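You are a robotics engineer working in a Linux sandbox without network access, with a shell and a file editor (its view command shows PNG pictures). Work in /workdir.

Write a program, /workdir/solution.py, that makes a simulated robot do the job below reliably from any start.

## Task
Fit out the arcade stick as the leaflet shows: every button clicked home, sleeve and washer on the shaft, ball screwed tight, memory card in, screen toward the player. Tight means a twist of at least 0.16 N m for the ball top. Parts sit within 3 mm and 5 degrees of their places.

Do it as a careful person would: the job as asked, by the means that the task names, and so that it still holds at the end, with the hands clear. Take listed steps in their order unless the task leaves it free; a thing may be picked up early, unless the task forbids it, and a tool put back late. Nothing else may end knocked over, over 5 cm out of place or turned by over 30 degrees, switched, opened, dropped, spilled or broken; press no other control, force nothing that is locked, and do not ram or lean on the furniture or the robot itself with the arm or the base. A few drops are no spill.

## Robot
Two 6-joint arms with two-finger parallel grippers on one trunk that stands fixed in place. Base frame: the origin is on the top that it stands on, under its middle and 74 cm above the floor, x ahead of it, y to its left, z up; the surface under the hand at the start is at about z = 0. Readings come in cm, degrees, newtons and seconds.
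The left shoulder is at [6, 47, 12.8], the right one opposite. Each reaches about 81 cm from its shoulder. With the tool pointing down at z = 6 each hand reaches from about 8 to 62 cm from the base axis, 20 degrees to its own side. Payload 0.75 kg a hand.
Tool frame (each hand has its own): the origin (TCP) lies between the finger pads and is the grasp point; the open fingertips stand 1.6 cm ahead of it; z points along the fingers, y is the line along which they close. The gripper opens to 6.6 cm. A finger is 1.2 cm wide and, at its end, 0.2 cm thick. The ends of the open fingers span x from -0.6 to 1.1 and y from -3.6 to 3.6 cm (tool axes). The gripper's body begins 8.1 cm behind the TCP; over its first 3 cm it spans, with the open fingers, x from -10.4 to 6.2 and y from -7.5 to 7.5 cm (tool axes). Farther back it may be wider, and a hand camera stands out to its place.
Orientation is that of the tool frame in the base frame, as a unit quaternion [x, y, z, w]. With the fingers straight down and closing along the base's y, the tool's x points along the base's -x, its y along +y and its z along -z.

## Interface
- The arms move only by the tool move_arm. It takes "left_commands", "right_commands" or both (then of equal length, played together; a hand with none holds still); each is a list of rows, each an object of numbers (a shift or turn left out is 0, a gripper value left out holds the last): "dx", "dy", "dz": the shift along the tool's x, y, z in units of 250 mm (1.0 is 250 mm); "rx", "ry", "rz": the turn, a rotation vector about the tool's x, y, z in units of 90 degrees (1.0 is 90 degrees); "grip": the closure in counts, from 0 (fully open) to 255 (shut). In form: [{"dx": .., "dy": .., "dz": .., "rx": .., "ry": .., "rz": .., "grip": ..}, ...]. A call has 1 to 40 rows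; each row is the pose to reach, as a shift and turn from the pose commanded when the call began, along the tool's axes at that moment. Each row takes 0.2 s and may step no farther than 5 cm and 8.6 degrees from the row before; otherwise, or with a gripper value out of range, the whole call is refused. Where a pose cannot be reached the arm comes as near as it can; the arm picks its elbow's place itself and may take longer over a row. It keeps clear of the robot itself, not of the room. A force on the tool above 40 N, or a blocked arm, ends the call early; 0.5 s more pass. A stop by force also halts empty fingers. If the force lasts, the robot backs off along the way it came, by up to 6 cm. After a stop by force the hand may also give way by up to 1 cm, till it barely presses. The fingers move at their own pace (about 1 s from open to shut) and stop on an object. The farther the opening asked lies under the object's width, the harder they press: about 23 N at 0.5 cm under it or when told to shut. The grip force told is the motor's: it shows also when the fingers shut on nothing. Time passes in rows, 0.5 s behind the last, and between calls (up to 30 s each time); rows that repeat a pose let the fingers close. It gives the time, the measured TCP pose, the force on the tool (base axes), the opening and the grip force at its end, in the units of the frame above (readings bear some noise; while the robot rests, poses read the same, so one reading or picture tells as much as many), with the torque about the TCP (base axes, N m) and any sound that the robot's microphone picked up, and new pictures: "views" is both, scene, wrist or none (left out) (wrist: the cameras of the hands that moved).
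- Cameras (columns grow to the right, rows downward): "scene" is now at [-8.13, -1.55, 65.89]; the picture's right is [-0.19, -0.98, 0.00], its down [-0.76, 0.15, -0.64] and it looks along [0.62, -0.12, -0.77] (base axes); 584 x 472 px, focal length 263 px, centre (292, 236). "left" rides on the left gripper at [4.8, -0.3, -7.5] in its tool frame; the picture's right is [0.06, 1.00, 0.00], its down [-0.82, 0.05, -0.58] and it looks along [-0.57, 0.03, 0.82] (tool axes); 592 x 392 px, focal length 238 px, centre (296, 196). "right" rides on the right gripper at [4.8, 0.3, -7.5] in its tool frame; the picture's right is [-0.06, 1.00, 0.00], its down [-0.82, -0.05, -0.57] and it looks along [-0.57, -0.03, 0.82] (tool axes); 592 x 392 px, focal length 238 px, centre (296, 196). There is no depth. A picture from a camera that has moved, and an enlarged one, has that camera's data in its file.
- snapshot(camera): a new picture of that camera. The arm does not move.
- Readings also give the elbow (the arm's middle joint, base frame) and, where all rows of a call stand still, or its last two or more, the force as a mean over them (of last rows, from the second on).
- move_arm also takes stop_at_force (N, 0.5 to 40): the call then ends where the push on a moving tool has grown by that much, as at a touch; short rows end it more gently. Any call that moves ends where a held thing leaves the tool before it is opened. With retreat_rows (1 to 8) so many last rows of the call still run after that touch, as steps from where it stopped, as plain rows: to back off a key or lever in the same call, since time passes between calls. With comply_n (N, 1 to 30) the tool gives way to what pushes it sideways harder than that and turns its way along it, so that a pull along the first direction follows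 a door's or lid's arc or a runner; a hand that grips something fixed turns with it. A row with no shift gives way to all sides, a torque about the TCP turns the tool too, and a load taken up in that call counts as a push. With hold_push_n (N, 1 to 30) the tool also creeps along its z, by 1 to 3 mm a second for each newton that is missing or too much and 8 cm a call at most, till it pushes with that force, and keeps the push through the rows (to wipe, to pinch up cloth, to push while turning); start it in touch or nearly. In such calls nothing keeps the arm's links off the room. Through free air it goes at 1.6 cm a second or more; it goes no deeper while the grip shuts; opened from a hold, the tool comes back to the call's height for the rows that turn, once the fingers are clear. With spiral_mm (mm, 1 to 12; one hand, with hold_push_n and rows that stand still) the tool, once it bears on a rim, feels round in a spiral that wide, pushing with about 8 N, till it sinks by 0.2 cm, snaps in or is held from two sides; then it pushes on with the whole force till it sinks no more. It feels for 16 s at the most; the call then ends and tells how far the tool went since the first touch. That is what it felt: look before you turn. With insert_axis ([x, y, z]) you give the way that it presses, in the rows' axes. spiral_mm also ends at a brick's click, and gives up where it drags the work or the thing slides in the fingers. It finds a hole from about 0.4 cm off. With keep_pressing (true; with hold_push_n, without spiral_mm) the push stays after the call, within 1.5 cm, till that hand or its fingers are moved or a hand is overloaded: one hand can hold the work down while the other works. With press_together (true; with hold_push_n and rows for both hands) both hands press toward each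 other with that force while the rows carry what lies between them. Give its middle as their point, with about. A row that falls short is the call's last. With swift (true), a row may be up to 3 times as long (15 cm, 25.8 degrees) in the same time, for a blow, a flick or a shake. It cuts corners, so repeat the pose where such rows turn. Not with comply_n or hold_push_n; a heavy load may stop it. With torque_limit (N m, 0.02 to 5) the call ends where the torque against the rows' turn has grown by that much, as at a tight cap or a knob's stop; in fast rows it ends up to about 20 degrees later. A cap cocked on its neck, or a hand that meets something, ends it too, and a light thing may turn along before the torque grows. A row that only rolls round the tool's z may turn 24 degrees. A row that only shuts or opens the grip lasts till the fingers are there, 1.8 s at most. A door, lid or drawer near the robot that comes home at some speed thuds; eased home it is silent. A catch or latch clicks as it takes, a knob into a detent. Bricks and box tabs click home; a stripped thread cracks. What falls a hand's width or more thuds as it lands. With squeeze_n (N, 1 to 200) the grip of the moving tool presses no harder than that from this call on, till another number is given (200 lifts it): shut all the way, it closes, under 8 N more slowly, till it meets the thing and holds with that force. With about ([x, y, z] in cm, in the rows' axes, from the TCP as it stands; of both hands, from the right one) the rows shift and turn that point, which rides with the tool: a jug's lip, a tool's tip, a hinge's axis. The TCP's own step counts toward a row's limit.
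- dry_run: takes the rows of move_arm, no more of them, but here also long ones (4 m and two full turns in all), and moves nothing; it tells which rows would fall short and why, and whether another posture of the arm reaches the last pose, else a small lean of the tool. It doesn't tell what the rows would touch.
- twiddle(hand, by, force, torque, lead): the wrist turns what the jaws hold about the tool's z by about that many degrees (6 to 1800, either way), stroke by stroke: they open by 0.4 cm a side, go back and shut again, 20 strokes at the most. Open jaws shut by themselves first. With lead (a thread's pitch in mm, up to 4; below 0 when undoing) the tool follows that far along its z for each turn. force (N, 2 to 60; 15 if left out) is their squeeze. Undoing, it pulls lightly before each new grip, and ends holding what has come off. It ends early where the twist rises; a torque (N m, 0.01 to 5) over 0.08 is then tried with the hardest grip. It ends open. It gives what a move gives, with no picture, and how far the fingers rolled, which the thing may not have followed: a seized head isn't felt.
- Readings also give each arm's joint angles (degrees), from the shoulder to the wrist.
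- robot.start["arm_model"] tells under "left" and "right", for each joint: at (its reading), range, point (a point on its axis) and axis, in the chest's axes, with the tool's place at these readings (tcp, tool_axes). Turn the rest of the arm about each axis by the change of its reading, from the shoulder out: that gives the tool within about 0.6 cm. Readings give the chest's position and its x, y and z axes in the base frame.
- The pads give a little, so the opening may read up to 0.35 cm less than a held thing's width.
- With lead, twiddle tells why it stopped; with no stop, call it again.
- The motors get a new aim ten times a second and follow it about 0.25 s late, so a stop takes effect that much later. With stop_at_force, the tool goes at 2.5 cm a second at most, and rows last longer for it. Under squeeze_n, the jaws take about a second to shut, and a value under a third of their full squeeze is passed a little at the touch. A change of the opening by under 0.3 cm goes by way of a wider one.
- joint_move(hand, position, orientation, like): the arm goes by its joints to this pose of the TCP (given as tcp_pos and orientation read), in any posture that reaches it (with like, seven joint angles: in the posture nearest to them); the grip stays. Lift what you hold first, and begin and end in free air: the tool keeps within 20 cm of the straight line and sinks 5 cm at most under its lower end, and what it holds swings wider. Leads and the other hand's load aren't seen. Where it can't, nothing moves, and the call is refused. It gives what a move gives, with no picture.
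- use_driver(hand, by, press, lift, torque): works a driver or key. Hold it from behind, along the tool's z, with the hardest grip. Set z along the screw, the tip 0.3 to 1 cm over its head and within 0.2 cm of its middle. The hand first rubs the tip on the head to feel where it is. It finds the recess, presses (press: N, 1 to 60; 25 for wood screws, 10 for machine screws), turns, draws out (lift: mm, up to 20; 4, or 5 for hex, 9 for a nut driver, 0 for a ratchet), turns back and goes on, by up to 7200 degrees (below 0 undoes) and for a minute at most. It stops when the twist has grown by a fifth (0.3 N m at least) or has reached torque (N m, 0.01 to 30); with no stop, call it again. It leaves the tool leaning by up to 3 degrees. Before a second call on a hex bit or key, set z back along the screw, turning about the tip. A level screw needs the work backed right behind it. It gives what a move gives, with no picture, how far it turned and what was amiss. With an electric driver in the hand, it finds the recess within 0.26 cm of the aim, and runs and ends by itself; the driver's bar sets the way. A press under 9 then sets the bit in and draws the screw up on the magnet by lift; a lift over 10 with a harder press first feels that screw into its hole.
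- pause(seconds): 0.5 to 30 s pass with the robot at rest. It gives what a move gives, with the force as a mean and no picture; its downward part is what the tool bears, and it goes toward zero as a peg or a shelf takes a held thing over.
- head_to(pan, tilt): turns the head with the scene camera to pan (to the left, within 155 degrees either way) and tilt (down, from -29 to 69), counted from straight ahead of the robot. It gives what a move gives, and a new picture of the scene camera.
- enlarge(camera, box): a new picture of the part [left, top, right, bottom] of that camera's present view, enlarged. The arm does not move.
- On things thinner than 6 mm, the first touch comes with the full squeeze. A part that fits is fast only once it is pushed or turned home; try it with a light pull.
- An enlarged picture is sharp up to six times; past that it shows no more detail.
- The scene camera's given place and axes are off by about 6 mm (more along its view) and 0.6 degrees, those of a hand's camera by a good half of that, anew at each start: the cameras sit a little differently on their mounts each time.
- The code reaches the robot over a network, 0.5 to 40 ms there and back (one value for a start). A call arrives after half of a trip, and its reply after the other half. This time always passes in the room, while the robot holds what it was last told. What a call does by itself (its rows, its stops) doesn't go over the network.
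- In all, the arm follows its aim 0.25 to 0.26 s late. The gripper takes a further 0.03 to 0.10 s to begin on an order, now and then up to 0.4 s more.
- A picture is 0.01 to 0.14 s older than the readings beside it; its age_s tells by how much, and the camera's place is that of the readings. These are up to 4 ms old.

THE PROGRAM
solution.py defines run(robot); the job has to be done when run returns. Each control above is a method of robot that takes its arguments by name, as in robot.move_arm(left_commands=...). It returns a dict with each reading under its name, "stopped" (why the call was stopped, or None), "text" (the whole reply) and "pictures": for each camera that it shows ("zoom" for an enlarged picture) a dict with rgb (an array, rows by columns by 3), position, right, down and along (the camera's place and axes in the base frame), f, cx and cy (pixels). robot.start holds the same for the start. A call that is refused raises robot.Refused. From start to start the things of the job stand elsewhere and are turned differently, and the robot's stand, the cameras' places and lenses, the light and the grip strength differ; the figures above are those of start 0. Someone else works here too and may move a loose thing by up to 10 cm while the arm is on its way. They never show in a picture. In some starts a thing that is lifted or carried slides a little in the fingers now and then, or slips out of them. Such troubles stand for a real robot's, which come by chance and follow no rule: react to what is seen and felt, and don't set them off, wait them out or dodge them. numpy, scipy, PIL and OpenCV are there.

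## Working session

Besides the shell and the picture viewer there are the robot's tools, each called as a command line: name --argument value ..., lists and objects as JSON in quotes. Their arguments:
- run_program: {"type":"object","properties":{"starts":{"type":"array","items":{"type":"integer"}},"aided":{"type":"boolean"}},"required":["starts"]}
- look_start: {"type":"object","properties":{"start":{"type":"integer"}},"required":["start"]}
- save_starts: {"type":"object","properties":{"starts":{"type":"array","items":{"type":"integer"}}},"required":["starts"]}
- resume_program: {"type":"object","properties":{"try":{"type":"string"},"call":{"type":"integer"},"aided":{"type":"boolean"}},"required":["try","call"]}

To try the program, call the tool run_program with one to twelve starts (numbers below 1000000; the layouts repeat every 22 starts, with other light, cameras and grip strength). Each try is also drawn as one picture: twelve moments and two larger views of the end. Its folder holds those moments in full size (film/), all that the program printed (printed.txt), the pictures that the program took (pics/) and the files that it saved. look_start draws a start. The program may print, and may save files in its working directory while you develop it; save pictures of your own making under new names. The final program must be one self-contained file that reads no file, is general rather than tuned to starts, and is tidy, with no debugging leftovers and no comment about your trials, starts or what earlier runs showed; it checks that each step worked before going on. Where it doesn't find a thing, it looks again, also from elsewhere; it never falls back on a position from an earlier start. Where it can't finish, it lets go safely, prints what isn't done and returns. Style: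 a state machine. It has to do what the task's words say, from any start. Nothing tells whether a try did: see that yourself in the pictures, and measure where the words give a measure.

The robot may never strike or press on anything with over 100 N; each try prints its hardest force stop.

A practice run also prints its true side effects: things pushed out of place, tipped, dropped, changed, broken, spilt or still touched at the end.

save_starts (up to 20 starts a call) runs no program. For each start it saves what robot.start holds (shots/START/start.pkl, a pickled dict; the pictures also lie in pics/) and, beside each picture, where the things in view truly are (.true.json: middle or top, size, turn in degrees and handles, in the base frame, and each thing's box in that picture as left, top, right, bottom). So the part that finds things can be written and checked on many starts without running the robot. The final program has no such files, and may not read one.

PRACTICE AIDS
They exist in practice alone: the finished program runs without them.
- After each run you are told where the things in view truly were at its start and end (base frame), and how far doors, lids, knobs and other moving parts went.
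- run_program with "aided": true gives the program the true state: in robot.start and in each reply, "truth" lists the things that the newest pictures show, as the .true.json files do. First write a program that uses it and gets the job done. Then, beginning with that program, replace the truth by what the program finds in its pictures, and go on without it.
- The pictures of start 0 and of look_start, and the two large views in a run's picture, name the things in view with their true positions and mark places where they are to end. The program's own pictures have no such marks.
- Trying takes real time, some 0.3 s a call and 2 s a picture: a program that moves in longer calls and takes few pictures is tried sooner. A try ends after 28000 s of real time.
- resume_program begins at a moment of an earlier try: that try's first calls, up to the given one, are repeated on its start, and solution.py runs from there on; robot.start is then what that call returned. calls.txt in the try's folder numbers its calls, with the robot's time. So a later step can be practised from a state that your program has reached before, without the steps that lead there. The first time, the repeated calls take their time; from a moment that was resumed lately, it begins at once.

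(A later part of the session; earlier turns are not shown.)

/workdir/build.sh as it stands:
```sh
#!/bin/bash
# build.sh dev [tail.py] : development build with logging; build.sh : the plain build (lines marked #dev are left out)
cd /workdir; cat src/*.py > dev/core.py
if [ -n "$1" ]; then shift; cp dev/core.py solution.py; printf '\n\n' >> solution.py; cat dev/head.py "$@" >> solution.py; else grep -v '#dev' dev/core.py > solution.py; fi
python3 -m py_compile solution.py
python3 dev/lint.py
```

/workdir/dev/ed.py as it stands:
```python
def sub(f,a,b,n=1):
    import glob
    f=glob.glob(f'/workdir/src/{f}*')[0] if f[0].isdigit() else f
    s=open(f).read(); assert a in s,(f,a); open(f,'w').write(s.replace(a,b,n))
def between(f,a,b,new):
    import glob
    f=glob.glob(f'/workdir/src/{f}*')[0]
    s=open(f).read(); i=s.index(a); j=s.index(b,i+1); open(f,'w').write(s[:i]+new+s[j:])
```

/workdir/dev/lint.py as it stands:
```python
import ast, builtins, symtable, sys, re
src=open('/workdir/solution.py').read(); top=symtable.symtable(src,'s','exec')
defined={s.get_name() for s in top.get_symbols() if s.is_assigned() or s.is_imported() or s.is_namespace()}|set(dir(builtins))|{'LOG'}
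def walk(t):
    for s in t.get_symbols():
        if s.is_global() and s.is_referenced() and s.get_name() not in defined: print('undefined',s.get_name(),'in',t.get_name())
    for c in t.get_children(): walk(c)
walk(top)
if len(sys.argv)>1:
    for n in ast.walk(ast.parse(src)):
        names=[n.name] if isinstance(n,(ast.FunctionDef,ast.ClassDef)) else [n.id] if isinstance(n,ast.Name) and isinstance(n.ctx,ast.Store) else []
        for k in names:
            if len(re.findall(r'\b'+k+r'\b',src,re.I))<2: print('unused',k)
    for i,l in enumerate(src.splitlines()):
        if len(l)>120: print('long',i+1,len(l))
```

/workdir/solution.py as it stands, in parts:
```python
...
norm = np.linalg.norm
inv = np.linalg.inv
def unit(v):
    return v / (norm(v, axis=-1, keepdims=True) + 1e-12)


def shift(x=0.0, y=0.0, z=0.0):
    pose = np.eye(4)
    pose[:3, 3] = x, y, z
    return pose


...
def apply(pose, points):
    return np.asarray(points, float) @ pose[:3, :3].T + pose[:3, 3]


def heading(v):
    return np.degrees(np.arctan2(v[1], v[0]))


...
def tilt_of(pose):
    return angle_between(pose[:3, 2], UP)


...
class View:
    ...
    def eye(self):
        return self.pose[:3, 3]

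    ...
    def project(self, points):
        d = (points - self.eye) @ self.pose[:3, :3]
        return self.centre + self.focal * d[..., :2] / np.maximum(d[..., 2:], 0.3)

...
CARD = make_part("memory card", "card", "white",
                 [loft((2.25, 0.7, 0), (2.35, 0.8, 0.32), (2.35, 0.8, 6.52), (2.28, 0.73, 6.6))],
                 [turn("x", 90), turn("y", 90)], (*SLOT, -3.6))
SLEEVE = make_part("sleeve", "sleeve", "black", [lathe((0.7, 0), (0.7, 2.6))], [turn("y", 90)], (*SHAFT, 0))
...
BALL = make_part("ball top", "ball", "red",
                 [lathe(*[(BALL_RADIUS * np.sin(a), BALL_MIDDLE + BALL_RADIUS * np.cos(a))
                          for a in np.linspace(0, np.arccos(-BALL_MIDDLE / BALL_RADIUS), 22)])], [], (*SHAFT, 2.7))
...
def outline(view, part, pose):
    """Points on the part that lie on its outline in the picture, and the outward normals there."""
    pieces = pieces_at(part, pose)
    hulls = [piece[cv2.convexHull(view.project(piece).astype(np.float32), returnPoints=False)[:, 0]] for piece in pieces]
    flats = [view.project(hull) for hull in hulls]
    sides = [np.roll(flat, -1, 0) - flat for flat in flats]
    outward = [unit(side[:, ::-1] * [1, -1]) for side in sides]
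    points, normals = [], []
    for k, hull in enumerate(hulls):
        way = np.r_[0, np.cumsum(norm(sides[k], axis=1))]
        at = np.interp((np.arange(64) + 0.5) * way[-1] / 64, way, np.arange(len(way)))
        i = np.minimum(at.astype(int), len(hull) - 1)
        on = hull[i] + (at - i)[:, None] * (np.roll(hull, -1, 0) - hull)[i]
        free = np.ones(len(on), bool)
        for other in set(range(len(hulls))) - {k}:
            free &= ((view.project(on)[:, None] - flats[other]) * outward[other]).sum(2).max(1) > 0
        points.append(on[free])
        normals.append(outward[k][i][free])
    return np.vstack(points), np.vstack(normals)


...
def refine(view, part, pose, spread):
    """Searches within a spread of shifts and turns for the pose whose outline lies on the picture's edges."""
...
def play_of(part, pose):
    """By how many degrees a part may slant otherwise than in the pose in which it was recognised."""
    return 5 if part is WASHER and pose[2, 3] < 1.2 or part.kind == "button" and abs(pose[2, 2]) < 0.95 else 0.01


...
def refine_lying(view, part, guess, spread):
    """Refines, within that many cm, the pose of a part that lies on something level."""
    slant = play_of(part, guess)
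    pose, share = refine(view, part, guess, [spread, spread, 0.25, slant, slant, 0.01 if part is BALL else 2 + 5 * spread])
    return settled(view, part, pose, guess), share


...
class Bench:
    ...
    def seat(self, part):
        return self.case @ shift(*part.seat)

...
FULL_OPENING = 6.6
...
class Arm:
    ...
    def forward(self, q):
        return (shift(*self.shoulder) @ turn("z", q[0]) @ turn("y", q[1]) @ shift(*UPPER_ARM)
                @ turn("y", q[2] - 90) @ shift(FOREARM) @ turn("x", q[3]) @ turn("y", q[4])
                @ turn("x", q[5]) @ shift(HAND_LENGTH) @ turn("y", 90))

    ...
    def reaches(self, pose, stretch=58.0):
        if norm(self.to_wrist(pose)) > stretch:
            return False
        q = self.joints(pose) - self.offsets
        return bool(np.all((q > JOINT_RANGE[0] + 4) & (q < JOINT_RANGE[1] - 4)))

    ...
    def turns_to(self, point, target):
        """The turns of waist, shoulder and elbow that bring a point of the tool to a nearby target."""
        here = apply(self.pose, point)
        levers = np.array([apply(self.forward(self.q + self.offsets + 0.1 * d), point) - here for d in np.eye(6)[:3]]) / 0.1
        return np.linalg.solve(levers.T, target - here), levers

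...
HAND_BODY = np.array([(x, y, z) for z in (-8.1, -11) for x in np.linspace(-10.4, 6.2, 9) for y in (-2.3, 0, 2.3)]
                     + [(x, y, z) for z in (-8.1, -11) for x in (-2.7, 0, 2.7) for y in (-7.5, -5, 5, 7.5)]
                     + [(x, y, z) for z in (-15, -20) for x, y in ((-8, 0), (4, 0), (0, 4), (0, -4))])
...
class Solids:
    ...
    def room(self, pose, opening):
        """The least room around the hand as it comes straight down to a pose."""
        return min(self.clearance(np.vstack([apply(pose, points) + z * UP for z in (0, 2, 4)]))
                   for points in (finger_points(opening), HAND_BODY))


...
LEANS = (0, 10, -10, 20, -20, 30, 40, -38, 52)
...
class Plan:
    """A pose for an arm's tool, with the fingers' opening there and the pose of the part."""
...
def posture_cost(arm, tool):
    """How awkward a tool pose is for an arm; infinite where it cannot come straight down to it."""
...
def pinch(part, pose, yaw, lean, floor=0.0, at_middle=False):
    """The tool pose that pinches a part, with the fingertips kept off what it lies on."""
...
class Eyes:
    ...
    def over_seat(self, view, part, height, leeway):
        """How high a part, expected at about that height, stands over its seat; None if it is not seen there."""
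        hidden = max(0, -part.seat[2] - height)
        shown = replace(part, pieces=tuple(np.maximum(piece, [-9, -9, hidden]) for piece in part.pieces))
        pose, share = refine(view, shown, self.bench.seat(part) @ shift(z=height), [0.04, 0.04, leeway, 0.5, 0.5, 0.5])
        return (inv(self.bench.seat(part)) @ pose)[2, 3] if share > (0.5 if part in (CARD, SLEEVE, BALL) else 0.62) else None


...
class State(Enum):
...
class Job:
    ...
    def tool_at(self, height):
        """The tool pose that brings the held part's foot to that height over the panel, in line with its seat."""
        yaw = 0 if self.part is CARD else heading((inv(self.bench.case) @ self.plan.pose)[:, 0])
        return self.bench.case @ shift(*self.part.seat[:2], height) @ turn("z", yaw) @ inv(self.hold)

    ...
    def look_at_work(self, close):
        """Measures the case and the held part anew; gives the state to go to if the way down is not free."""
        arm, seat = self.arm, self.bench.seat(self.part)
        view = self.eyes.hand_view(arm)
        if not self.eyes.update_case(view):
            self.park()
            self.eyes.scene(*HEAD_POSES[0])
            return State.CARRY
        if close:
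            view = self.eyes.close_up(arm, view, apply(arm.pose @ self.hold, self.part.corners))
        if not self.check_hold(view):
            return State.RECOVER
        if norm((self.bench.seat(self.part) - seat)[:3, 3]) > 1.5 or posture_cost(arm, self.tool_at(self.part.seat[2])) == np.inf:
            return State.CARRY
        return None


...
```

```bash
cd /workdir && cat src/20_panel.py src/50_plan.py
```

```text
# ---------------------------------------------------------------- the case
# Its frame lies in the middle of the panel: x to the player's right, y away from the player.

PANEL_HEIGHT = 5.3
PANEL_HALF = np.array([14.0, 8.8])
HOLES = {"blue": (1.5, -0.6), "white": (5.3, 0.7), "purple": (9.1, 0.7),
         "red": (0.8, -4.6), "yellow": (4.6, -3.3), "green": (8.4, -3.3),
         "orange": (6.8, 6.2), "pink": (10.6, 6.2)}
SMALL = ("orange", "pink")
SHAFT = (-8.8, -1.2)
SHAFT_TOP = 3.55
SLOT = (-2.2, 6.2)


def circle_marks(centre, radius, z, count):
    return np.c_[ring(radius, z, count) + [*centre, 0], np.cross(ring(1, 0, count), UP)]


def line_marks(a, b, count, z=0.0):
    return np.c_[np.linspace([*a, z], [*b, z], count), np.tile([*unit(np.subtract(b, a)), 0], (count, 1))]


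class Marks:
    """What the panel shows while some seats are covered: points on white lines and on edges.

    Each point comes with its line's direction; an edge has its lighter side on the right."""

    def __init__(self, covered=()):
        lines = [circle_marks(SHAFT, 3.075, 0, 72), line_marks((-13.5, 4.2), (13.5, 4.2), 80)]
        edges = [line_marks((0.835, 3.5), (-3.705, -8), 24)]
        for name, centre in HOLES.items():
            if centre in covered:
                edges.append(circle_marks(centre, 1.375 if name in SMALL else 1.675, 0.225, 16))
            else:
                lines.append(circle_marks(centre, 1.257 if name in SMALL else 1.561, -0.045, 28))
        for s in (-1, 1):
            edges += [line_marks((12.5 * s, 8.7 * s), (-12.5 * s, 8.7 * s), 60),
                      line_marks((13.895 * s, -7.3 * s), (13.895 * s, 7.3 * s), 36)]
            if SLOT not in covered:
                lines += [line_marks(*np.add(SLOT, [(-2.15, s * 0.896), (2.15, s * 0.896)]), 14, -0.04),
                          line_marks(*np.add(SLOT, [(s * 2.44, -0.6), (s * 2.44, 0.6)]), 6, -0.04)]
        for yaw in range(0, 360, 90):
            arrow = SHAFT + apply(turn("z", yaw), [(3.487, -0.413, 0), (3.487, 0.413, 0), (4.226, 0, 0)])[:, :2]
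            edges += [line_marks((3 * a + b) / 4, (a + 3 * b) / 4, 4) for a, b in zip(arrow, np.roll(arrow, -1, 0))]
        self.points, self.tangents = np.hsplit(np.vstack(lines + edges), 2)
        self.on_edge = np.arange(len(self.points)) >= sum(map(len, lines))

    def match(self, view, case, reach):
        """Looks across each mark for its line or edge: which were found, where, and the normals."""
        points, tangents = apply(case, self.points), self.tangents @ case[:3, :3].T
        pixels, normals = across(view, points, tangents)
        beside = view.project(points + 0.12 * np.cross(case[:3, 2], tangents))
        step = np.clip(np.abs(((beside - pixels) * normals).sum(1)) / 3.5, 0.5, 8)
        ticks = np.arange(-2 * reach - 4, 2 * reach + 5)
        colours = sample(view.rgb, pixels[:, None] + normals[:, None] * (step[:, None] * ticks)[..., None])
        rise = np.gradient(cv2.blur(colours.max(2), (3, 1)), axis=1).clip(0)
        profile = np.where(self.on_edge[:, None], 60 + 4 * rise, colours.min(2))
        middle, flank = profile[:, 4:-4], np.maximum(profile[:, :-8], profile[:, 8:])
        contrast = (middle - flank) / (flank + 25)
        peak = (middle >= profile[:, 3:-5]) & (middle >= profile[:, 5:-3]) & (contrast > 0.12)
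        score = peak * np.minimum(contrast, 0.3) * (1 - 0.3 * np.abs(ticks[4:-4]) / reach)
        rows, best = np.arange(len(points)), score.argmax(1)
        window = profile[rows[:, None], best[:, None] + np.arange(9)]
        weight = np.maximum(window - (0.7 * flank + 0.3 * middle)[rows, best, None], 1e-6)
        offset = (best - 2 * reach + weight @ np.arange(-4, 5) / weight.sum(1)) * step
        found = (score[rows, best] > 0) & view.shows(pixels, 3) & (view.depth(points) > 2)
        return found, (pixels + normals * offset[:, None])[found], normals[found]

    def track(self, view, case, reaches):
        """Refines the case's pose; also gives how many marks then match, if enough of them run crosswise."""
        for reach in reaches:
            found, targets, normals = self.match(view, case, reach)
            if found.sum() < 30:
                return case, 0
            points = apply(case, self.points[found])

            def motion(x):
                return shift(*x[:3]) @ spin(x[3:], points.mean(0))

            def residuals(x):
                return ((view.project(apply(motion(x), points)) - targets) * normals).sum(1)

            x = robust_fit(residuals, [0.5] * 3 + [1.5] * 3, reach / 6)
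            case = motion(x) @ case
        matched = self.tangents[found][np.abs(residuals(x)) < 0.6]
        return case, min(len(matched), 5 * int((np.abs(matched[:, 1]) > 0.5).sum()))

    def search(self, view, near, span, turns):
        """The likeliest poses of the case within a span of a pose and in its plane, best first."""
        cell, pale = 0.2, view.rgb.min(2)
        width = max(5, int(0.45 * view.focal / norm(view.eye - near[:3, 3])) | 1)
        ground = cv2.morphologyEx(pale, cv2.MORPH_OPEN, np.ones((width, width)))
        ridges = np.clip((pale - ground) / (ground + 25) - 0.2, 0, 0.25)
        ticks = np.arange(-17 - span, 17 + span, cell / 3)
        pixels = view.project(apply(near, np.stack(np.meshgrid(ticks, ticks, [0.0]), -1)[:, :, 0]))
        plan = cv2.resize(sample(ridges, pixels) * view.shows(pixels), None, fx=1 / 3, fy=1 / 3,
                          interpolation=cv2.INTER_AREA)
        guesses = []
        for yaw in turns:
            cells = ((apply(turn("z", yaw), self.points) + 17) / cell).astype(int)
            pattern = np.zeros((round(34 / cell),) * 2, np.float32)
            pattern[cells[:, 1], cells[:, 0]] = 1
            pattern = cv2.GaussianBlur(pattern, (0, 0), 1.2) - cv2.GaussianBlur(pattern, (0, 0), 4)
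            _, score, _, corner = cv2.minMaxLoc(cv2.matchTemplate(plan, pattern, cv2.TM_CCORR))
            guesses.append((score, near @ shift(*(np.array(corner) * cell - span)) @ turn("z", yaw)))
        return [pose for _, pose in sorted(guesses, key=lambda guess: -guess[0])]

    def find_case(self, view, near, span, turns, slant):
        """The case's pose, slanted by no more than that from the given one, or None."""
        view = replace(view, rgb=cv2.GaussianBlur(view.rgb, (0, 0), 0.6))
        fits = [self.track(view, guess, (12, 8, 5, 3, 2, 2)) for guess in self.search(view, near, span, turns)[:3]]
        fits.append(self.track(view, near, (7, 4, 2, 2)))
        fits = [(count, case) for case, count in fits
                if count >= 70 and angle_between(case[:3, 2], near[:3, 2]) < slant
                and abs(case[2, 3] - near[2, 3]) < 0.4 * slant]
        self.count = max([fit[0] for fit in fits], default=0)  #dev
        return max(fits, key=lambda fit: fit[0])[1] if fits else None


def levelled(case):
    """The case's pose with what was measured of its height and slant taken out."""
    return shift(*case[:2, 3], PANEL_HEIGHT) @ turn("z", heading(case[:, 0]))


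# ---------------------------------------------------------------- keeping clear of things

FIXTURES = [(lathe((5.5, 0), (5.5, 70)), shift()),  # the robot's trunk
            (lathe((11, 0), (11, 5)), shift(6, 47)), (lathe((11, 0), (11, 5)), shift(6, -47)),  # the arms' feet
            (lathe((9, 0), (9, 17)), shift(6, 47)), (lathe((9, 0), (9, 17)), shift(6, -47)),
            (block(30, 30, 0, 5), shift(50, 55.5)), (block(30, 30, 0, 11), shift(45, 68)),  # other people's work
            (block(40, 30, 0, 5), shift(40, -89.5))]
HAND_BODY = np.array([(x, y, z) for z in (-8.1, -11) for x in np.linspace(-10.4, 6.2, 9) for y in (-2.3, 0, 2.3)]
                     + [(x, y, z) for z in (-8.1, -11) for x in (-2.7, 0, 2.7) for y in (-7.5, -5, 5, 7.5)]
                     + [(x, y, z) for z in (-15, -20) for x, y in ((-8, 0), (4, 0), (0, 4), (0, -4))])


def finger_points(opening):
    return np.array([(x, s * (opening / 2 + thickness), TIP - back)
                     for back in (0, 0.7, 1.5, 2.5, 4, 6, 8) for s in (-1, 1)
                     for x in (max(-0.3 - 0.36 * back, -2.7), 0.3, min(0.9 + 0.22 * back, 2.7))
                     for thickness in (0, min(0.2 + 0.42 * back, 3))])


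class Solids:
    """Blocks, and cylinders around turned pieces, each given with its pose."""

    def __init__(self, solids):
        self.frames = np.array([inv(pose) for _, pose in solids])
        self.low, self.high = (np.array([end(piece, 0) for piece, _ in solids])[:, None] for end in (np.min, np.max))
        self.round = np.array([norm(piece[:, :2], axis=1).max() < 1.01 * piece[:, :2].max(0).min() for piece, _ in solids])

    def distances(self, points, which):
        frames, high, turned = self.frames[which], self.high[which], self.round[which]
        p = points @ frames[:, :3, :3].transpose(0, 2, 1) + frames[:, None, :3, 3]
        beyond = np.maximum(self.low[which] - p, p - high)
        beyond[turned, :, :2] = norm(p[turned, :, :2], axis=2, keepdims=True) - high[turned, :, :1] - [0, 99]
        return norm(np.maximum(beyond, 0), axis=2) + np.minimum(beyond.max(2), 0)

    def clearance(self, points):
        """How near the points come to any solid, up to 3 cm."""
        middle = points.mean(0, keepdims=True)
        near = self.distances(middle, np.s_[:])[:, 0] < norm(points - middle, axis=1).max() + 3
        return self.distances(points, near).min(initial=3)

    def room(self, pose, opening):
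        """The least room around the hand as it comes straight down to a pose."""
        return min(self.clearance(np.vstack([apply(pose, points) + z * UP for z in (0, 2, 4)]))
                   for points in (finger_points(opening), HAND_BODY))


def solids_on(bench, but=None, above=0.0):
    """Everything that stands on the bench, but for one part, and rises above that height."""
    a, _, _, d = LEAFLET_CORNERS
    solids = [*FIXTURES, (CASE_CORNERS, bench.case), (lathe((0.45, 0), (0.45, SHAFT_TOP)), bench.case @ shift(*SHAFT)),
              (block(4, 22, 0, norm(d - a) + 1), bench.leaflet @ turn("y", angle_between(d - a, UP)) @ shift(3.5))]
    if bench.holder is not None:
        solids.append((HOLDER.corners, bench.holder))
        solids += [(lathe((0.6, 0), (0.6, PEG_TOP)), bench.holder @ shift(y=y)) for y in PEGS]
    placed = {**bench.loose, **{part: bench.seat(part) for part in bench.fitted}}
    solids += [(piece, pose) for part, pose in placed.items() if part is not but for piece in part.pieces]
    return Solids([(piece, pose) for piece, pose in solids if apply(pose, piece)[:, 2].max() > above])


# ---------------------------------------------------------------- planning

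RELEASE_GAP = 0.7
FIRST_STROKE = 110
LEANS = (0, 10, -10, 20, -20, 30, 40, -38, 52)
MAKESHIFT_LEANS = (0, 22)
PINCHES = {"button": (2.32, 0.85), "card": (5.9, 1.4), "sleeve": (1.9, 0.8), "washer": (0.1, 0.55),
           "ball": (BALL_MIDDLE, 1.1)}  # how high a part is pinched, and how far the fingertips reach past that


@dataclass
class Plan:
    """A pose for an arm's tool, with the fingers' opening there and the pose of the part."""
    cost: float
    arm: Arm
    tool: np.ndarray
    opening: float
    pose: np.ndarray

    @property
    def hold(self):
        return inv(self.tool) @ self.pose


def cheapest(plans):
    return min(plans, key=lambda plan: plan.cost, default=None)


def width_in(part, hold):
    return np.ptp(apply(hold, part.corners)[:, 1])


def posture_cost(arm, tool):
    """How awkward a tool pose is for an arm; infinite where it cannot come straight down to it."""
    if not (arm.reaches(tool, 59.3) and arm.reaches(shift(z=3) @ tool, 60) and apply(tool, HAND_BODY)[:, 2].min() > 0.8):
        return np.inf
    q, stretch = arm.joints(tool), norm(arm.to_wrist(tool))
    return (angle_between(tool[:3, 2], -UP) / 15 + abs(q[3]) / 40 + (q[5] / 130) ** 2
            + max(0, stretch - 55) / 3 + 2 * max(0, stretch - 57.5))


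def room_cost(room):
    return np.inf if room < 0.1 else 5 * max(0, 1.1 - room) ** 2


def pinch(part, pose, yaw, lean, floor=0.0, at_middle=False):
    """The tool pose that pinches a part, with the fingertips kept off what it lies on."""
    height, past = PINCHES[part.kind]
    if at_middle or part.kind == "button" and tilt_of(pose) > 100:
        height = part.middle(np.eye(4))[2]
    tool = pointing_down(apply(pose, [0, 0, height]), yaw, lean) @ shift(0 if part is BALL else -0.25, 0, past - TIP)
    tips = apply(tool, [(-0.3, 0, TIP), (0.9, 0, TIP)])[:, 2].min()
    return shift(z=max(0, floor + (0 if part is WASHER else 0.15) - tips)) @ tool


def floor_under(bench, part, pose):
    """How far down the fingertips may go beside a loose part."""
    lowest = apply(pose, part.corners)[:, 2].min()
    if inside(bench.case, PANEL_HALF, part.middle(pose)):
        return max(lowest, PANEL_HEIGHT - 0.1)
    return lowest - 0.8 * (part is WASHER and lowest > 1.2)


def grasps(bench, arm, part, pose):
    """The ways in which an arm can take a loose part that lies in this pose.

    The fingers close square to its axis, near its top; a makeshift grasp takes a lying part by the middle.
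    Leaning back costs more, since the camera then looks along the part and sees its slant badly."""
    floor = floor_under(bench, part, pose)
    solids, standing = solids_on(bench, part, floor + 0.5), abs(pose[2, 2]) > 0.98
    twists = range(0, 360, 90 if part is CARD else 15)
    ways = [*itertools.product(twists if standing else (0, 180), LEANS, [False]),
            *itertools.product(() if standing else twists, MAKESHIFT_LEANS, [True])]
    for twist, lean, makeshift in ways:
        tool = pinch(part, pose, heading(pose[:, 0 if standing else 2]) + twist, lean, floor, makeshift)
        cost = posture_cost(arm, tool) + 10 * makeshift + max(0, -lean) / 8 * (part is not BALL)
        for gap in (0.8, 0.4) if cost < np.inf else ():
            opening = width_in(part, inv(tool) @ pose) + 2 * gap
            total = cost + room_cost(solids.room(tool, opening)) + 3 * (0.8 - gap)
            if total < np.inf and opening < FULL_OPENING:
                yield Plan(total, arm, tool, opening, pose)


def fittings(bench, arm, part, hold):
    """The ways in which an arm can bring a part, held like this, over its seat."""
    solids, opening = solids_on(bench, part), width_in(part, hold) + RELEASE_GAP
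    for yaw in [0] if part is CARD else range(0, 360, 15):
        pose = bench.seat(part) @ turn("z", yaw)
        tool = pose @ inv(hold)
        tool[2, 3] += max(0, PANEL_HEIGHT + 0.75 - apply(tool, finger_points(opening))[:, 2].min())
        if angle_between(tool[:3, 2], -UP) > (8 if part is BALL else 45):
            return
        cost = posture_cost(arm, tool) + (posture_cost(arm, tool @ turn("z", FIRST_STROKE)) if part is BALL else 0)
        if cost < np.inf and (room := solids.room(tool, opening)) > 0.1:
            view = View(np.empty((390, 590, 0)), shift(z=2) @ tool @ arm.mount, 238, np.array([295, 195]))
            seen = view.shows(view.project(apply(bench.case, bench.marks.points))).mean()
            yield Plan(cost + room_cost(room + 0.5) + 6 * max(0, 0.6 - seen), arm, tool, opening, tool @ hold)


def free_spots(bench, part):
    """Places on the open bench where the arms work well, as rows of x, y and a cost, the best first."""
    solids, spots = solids_on(bench, part), []
    for x, y in itertools.product(range(8, 50, 2), range(-54, 8, 2)):
        room = solids.distances(np.array([[x, y, 0.5], [x, y, 2.5]]), np.s_[:]).min() - part.radius
        if room > 1.5:
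            spots.append((x, y, abs(norm([x - 6, y + 47]) - 38) / 8 + 0.6 * max(0, 6 - room)))
    return np.array(sorted(spots, key=lambda spot: spot[2]))


def placing(bench, arm, part, hold, spots):
    """The best way in which an arm can lay a held part down on one of these spots; None if there is none.

    Upright is best. Else it must lie so that the next grasp can turn it up by a quarter turn;
    the ball, which tends to roll hole up, as nearly upright as may be."""
    solids, opening = solids_on(bench, part), min(FULL_OPENING, width_in(part, hold) + 2 * RELEASE_GAP)
    steady = np.array([tilt_of(rest) for rest in part.rests])
    leans = (heading(-hold[[2, 0], 2]) + np.r_[steady, -steady] + 180) % 360 - 180
    leans = {*leans[(leans > min(LEANS) - 8) & (leans < max(LEANS) + 8)], *MAKESHIFT_LEANS}
    leans |= {-45, -38, -20, 40, 52, 59} if part is BALL else set()
    plans = []
    for lean, yaw in itertools.product(leans, range(0, 360, 30)):
        tool = pointing_down(UP, yaw, lean)
        tool[:3, 3] -= [*part.middle(tool @ hold)[:2], apply(tool @ hold, part.corners)[:, 2].min()]
        tilt = tilt_of(tool @ hold)
        detour = tilt if part is BALL else 30 * np.ceil((tilt - 8) / 89) + 20 * (np.abs(tilt - steady).min() > 8)
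        near = norm(spots[:, :2] - arm.shoulder[:2], axis=1) < 55 + HAND_LENGTH * norm(tool[:2, 2])
        for x, y, cost in spots[near][:60:5]:
            there = shift(x, y) @ tool
            plans.append(Plan(detour + cost + posture_cost(arm, there) / 2, arm, there, opening, there @ hold))

    def will_do(plan):
        tools = [plan.tool] + [pinch(part, plan.pose, heading(-plan.pose[:, 2]), max(LEANS))] * int(tilt_of(plan.pose) > 8)
        return all(posture_cost(arm, tool) < np.inf and solids.room(tool, opening) > 0.8 for tool in tools[::-1])

    return next(filter(will_do, sorted(plans, key=lambda plan: plan.cost)), None)


def pressings(bench, arm, part):
    """The ways in which an arm can set its shut fingertips on top of a seated part."""
    solids, top = solids_on(bench, part), apply(bench.seat(part), part.height * UP)
    for yaw, lean in itertools.product(range(-180, 180, 30), (0, 10, 20, 30, 40)):
        tool = pointing_down(top, heading(-arm.pose[:, 0]) + yaw, lean) @ shift(-0.3, 0, -TIP)
        cost = posture_cost(arm, tool)
        if cost < np.inf:
            yield Plan(cost + room_cost(solids.room(tool, 0) + 0.5) + abs(yaw) / 60, arm, tool, 0, bench.seat(part))


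def viewpoints(bench, arm, point, facing=UP):
    """The poses from which an arm's camera sees a point well, and a surface there that faces that way."""
    solids = solids_on(bench)
    for yaw, lean in itertools.product(range(0, 360, 20), (-15, 0, 20, 40)):
        tool = pointing_down(point, yaw, lean) @ shift(3, 0, -9)
        cost, eye = posture_cost(arm, tool), apply(tool, arm.mount[:3, 3])
        if cost < np.inf and solids.room(tool, FULL_OPENING) > 1.2:
            screened = solids.clearance(np.linspace(point + 4 * unit(eye - point), eye, 12)) < 0.5
            yield Plan(cost / 2 + 5 * (1 - np.dot(unit(eye - point), facing)) + 3 * screened, arm, tool, FULL_OPENING, tool)


def within_reach(arm, pose, stretch=59.0):
    """The pose, drawn in toward the shoulder as far as need be."""
    w = arm.to_wrist(pose)
    excess = norm(w[:2]) - np.sqrt(stretch ** 2 - w[2] ** 2)
    return shift(*(-max(0, excess) * unit(w[:2]))) @ pose


def route(bench, arm, goal, points, lowest):
    """Joint angles that take the tool to a goal, with these of its points over that height and clear of everything."""
    solids, start, options = solids_on(bench), arm.pose, []
    a, b = arm.joints(start), arm.joints(goal)
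    count = int(1.4 * max(norm((goal - start)[:3, 3]) / 3.5, np.abs(a - b).max() / 9)) + 3

    def raised(pose, height):
        return within_reach(arm, shift(z=height - pose[2, 3]) @ pose)

    for tuck in (0, 8):
        poses, needs, rooms = [], [], []
        for share in (1 - np.cos(np.linspace(0, np.pi, count))) / 2:
            pose = arm.forward(a + share * (b - a))
            pose[:2, 3] -= tuck * np.sin(np.pi * share) * unit(arm.to_wrist(pose)[:2])
            heights = lowest - (points @ pose[2, :3]).min() + np.array([0, 1, 2, 3, 4, 5, 6, 7, 9, 12, 16])
            room = np.minimum([solids.clearance(apply(raised(pose, z), points)) for z in heights], 1.5)
            poses.append(pose)
            needs.append(heights[np.argmax(room > room.max() - 0.1)])
            rooms.append(room.max())
        needs[0], needs[-1] = max(needs[0], start[2, 3]), max(needs[-1], goal[2, 3])
        way = np.r_[0, np.cumsum(norm(np.diff([pose[:2, 3] for pose in poses], axis=0), axis=1))]
        heights = (needs - 0.4 * np.maximum(0, np.abs(way - way[:, None]) - 2)).max(1)
        options.append((heights.mean() + tuck / 4 - 20 * min(rooms), list(map(raised, poses, heights))))
    poses = min(options, key=lambda option: option[0])[1]
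    return arm.line(start, poses[0], 2) + [arm.joints(pose) for pose in poses[1:]] + arm.line(poses[-1], goal, 2)
```

```bash
cd /workdir && cat > /tmp/e.py <<'EOF'
from ed import *
sub('30','''    hulls = [piece[cv2.convexHull(view.project(piece).astype(np.float32), returnPoints=False)[:, 0]] for piece in pieces]
''','''    hulls = [piece[cv2.convexHull(np.float32(view.project(piece)), returnPoints=False)[:, 0]] for piece in pieces]
''')
sub('30','''    slant = play_of(part, guess)
    pose, share = refine(view, part, guess, [spread, spread, 0.25, slant, slant, 0.01 if part is BALL else 2 + 5 * spread])
''','''    slant, yaw = play_of(part, guess), 0.01 if part is BALL else 2 + 5 * spread
    pose, share = refine(view, part, guess, [spread, spread, 0.25, slant, slant, yaw])
''')
sub('40','''        here = apply(self.pose, point)
        levers = np.array([apply(self.forward(self.q + self.offsets + 0.1 * d), point) - here for d in np.eye(6)[:3]]) / 0.1
''','''        here, q = apply(self.pose, point), self.q + self.offsets
        levers = np.array([apply(self.forward(q + 0.1 * d), point) - here for d in np.eye(6)[:3]]) / 0.1
''')
sub('50','''        self.round = np.array([norm(piece[:, :2], axis=1).max() < 1.01 * piece[:, :2].max(0).min() for piece, _ in solids])
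''','''        radii = np.array([norm(piece[:, :2], axis=1).max() for piece, _ in solids])
        self.round = radii < 1.01 * self.high[:, 0, :2].min(1)
''')
sub('50','''    if not (arm.reaches(tool, 59.3) and arm.reaches(shift(z=3) @ tool, 60) and apply(tool, HAND_BODY)[:, 2].min() > 0.8):
''','''    in_reach = arm.reaches(tool, 59.3) and arm.reaches(shift(z=3) @ tool, 60)
    if not in_reach or apply(tool, HAND_BODY)[:, 2].min() < 0.8:
''')
sub('50','''        tools = [plan.tool] + [pinch(part, plan.pose, heading(-plan.pose[:, 2]), max(LEANS))] * int(tilt_of(plan.pose) > 8)
        return all(posture_cost(arm, tool) < np.inf and solids.room(tool, opening) > 0.8 for tool in tools[::-1])
''','''        next_grasp = pinch(part, plan.pose, heading(-plan.pose[:, 2]), max(LEANS))
        tools = [next_grasp, plan.tool] if tilt_of(plan.pose) > 8 else [plan.tool]
        return all(posture_cost(arm, tool) < np.inf and solids.room(tool, opening) > 0.8 for tool in tools)
''')
sub('50','''            yield Plan(cost / 2 + 5 * (1 - np.dot(unit(eye - point), facing)) + 3 * screened, arm, tool, FULL_OPENING, tool)
''','''            oblique = 1 - np.dot(unit(eye - point), facing)
            yield Plan(cost / 2 + 5 * oblique + 3 * screened, arm, tool, FULL_OPENING, tool)
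''')
sub('60','''        return (inv(self.bench.seat(part)) @ pose)[2, 3] if share > (0.5 if part in (CARD, SLEEVE, BALL) else 0.62) else None
''','''        seen = share > (0.5 if part in (CARD, SLEEVE, BALL) else 0.62)
        return (inv(self.bench.seat(part)) @ pose)[2, 3] if seen else None
''')
sub('70','''        if norm((self.bench.seat(self.part) - seat)[:3, 3]) > 1.5 or posture_cost(arm, self.tool_at(self.part.seat[2])) == np.inf:
            return State.CARRY
        return None
''','''        moved = norm((self.bench.seat(self.part) - seat)[:3, 3]) > 1.5
        return State.CARRY if moved or posture_cost(arm, self.tool_at(self.part.seat[2])) == np.inf else None
''')
EOF
./py /tmp/e.py; ./build.sh && python3 dev/lint.py x; grep -n "note(\|tru(\|ALL\|checkpoint" solution.py; ./build.sh dev; ls runs | sed 's/.*start//' | sort -n | uniq | tr '\n' ' '
```

```text
182:SMALL = ("orange", "pink")
206:                edges.append(circle_marks(centre, 1.375 if name in SMALL else 1.675, 0.225, 16))
208:                lines.append(circle_marks(centre, 1.257 if name in SMALL else 1.561, -0.045, 28))
342:        return apply(pose, [0, 0, BALL_MIDDLE if self.kind == "ball" else self.height / 2])
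351:    r = 1.375 if colour in SMALL else 1.675
360:BALL_RADIUS, BALL_MIDDLE = 1.75, 1.55
367:BALL = make_part("ball top", "ball", "red",
368:                 [lathe(*[(BALL_RADIUS * np.sin(a), BALL_MIDDLE + BALL_RADIUS * np.cos(a))
369:                          for a in np.linspace(0, np.arccos(-BALL_MIDDLE / BALL_RADIUS), 22)])], [], (*SHAFT, 2.7))
370:STEPS = [*BUTTONS, CARD, SLEEVE, WASHER, BALL]
549:    slant, yaw = play_of(part, guess), 0.01 if part is BALL else 2 + 5 * spread
648:    if part is BALL:
668:    return spin(swing(-UP, hole), middle) @ shift(*middle - BALL_MIDDLE * UP)
675:    middle = BALL.middle(pose)
677:    round_side = refine(view, BALL, ball_facing(middle, away), [0.2] * 3 + [0.01] * 3)[0]
678:    within = silhouette(view, pieces_at(BALL, round_side))
688:            offset = np.cross(ray, np.cross(ray, BALL.middle(round_side) - view.eye))
689:            return True, ball_facing(middle, offset - ray * np.sqrt(max(0, BALL_MIDDLE ** 2 - offset @ offset)))
1081:           "ball": (BALL_MIDDLE, 1.1)}  # how high a part is pinched, and how far the fingertips reach past that
1125:    tool = pointing_down(apply(pose, [0, 0, height]), yaw, lean) @ shift(0 if part is BALL else -0.25, 0, past - TIP)
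1150:        cost = posture_cost(arm, tool) + 10 * makeshift + max(0, -lean) / 8 * (part is not BALL)
1165:        if angle_between(tool[:3, 2], -UP) > (8 if part is BALL else 45):
1167:        cost = posture_cost(arm, tool) + (posture_cost(arm, tool @ turn("z", FIRST_STROKE)) if part is BALL else 0)
1193:    leans |= {-45, -38, -20, 40, 52, 59} if part is BALL else set()
1199:        detour = tilt if part is BALL else 30 * np.ceil((tilt - 8) / 89) + 20 * (np.abs(tilt - steady).min() > 8)
1389:        spread = np.array([0.35, 0.06, 0.35, *{BALL: [0.01] * 3, WASHER: [1, 12, 1]}.get(part, [1, slant, 1])])
1398:        seen = share > (0.5 if part in (CARD, SLEEVE, BALL) else 0.62)
1419:AROUND_BALL = 2 * BALL_RADIUS + 1.2
1523:        if part in (CARD, BALL) and not self.examined:
1561:            sides += sorted(ring(1, 0, 4), key=lambda side: side @ pose[:3, 2]) if part is BALL else []
1582:        if part is BALL and self.misfits:  # its hole lies aslant, on the side that the camera cannot get round to
1665:        if part is BALL:
1738:        self.let_go(AROUND_BALL)
1750:        if height is not None and part is BALL and not self.tight:
1751:            self.travel(pinch(BALL, bench.seat(BALL) @ shift(z=4), arm.bearing(bench.seat(BALL)[:, 3]), 0))
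1791:        if self.threaded and self.arm.opening < 2 * BALL_RADIUS + 0.5:
1792:            self.let_go(AROUND_BALL)
1812:        if part not in (CARD, BALL) or tilt_of(grasp.pose) < 10:
1876:        arm.grip(AROUND_BALL)
1879:        height = self.eyes.over_seat(view, BALL, 0.3, 0.3) if self.eyes.update_case(view) else None
1881:            self.let_go(AROUND_BALL)
1883:        goal = pinch(BALL, self.bench.seat(BALL) @ shift(z=height), heading(-arm.pose[:, 0]), 0)
0 1 2 3 4 5 6 7 8 9 10 22 23 24 25 26 27 28 29 30 31 32 44 45 46 47 48 49 50 51 52 54 73 
```

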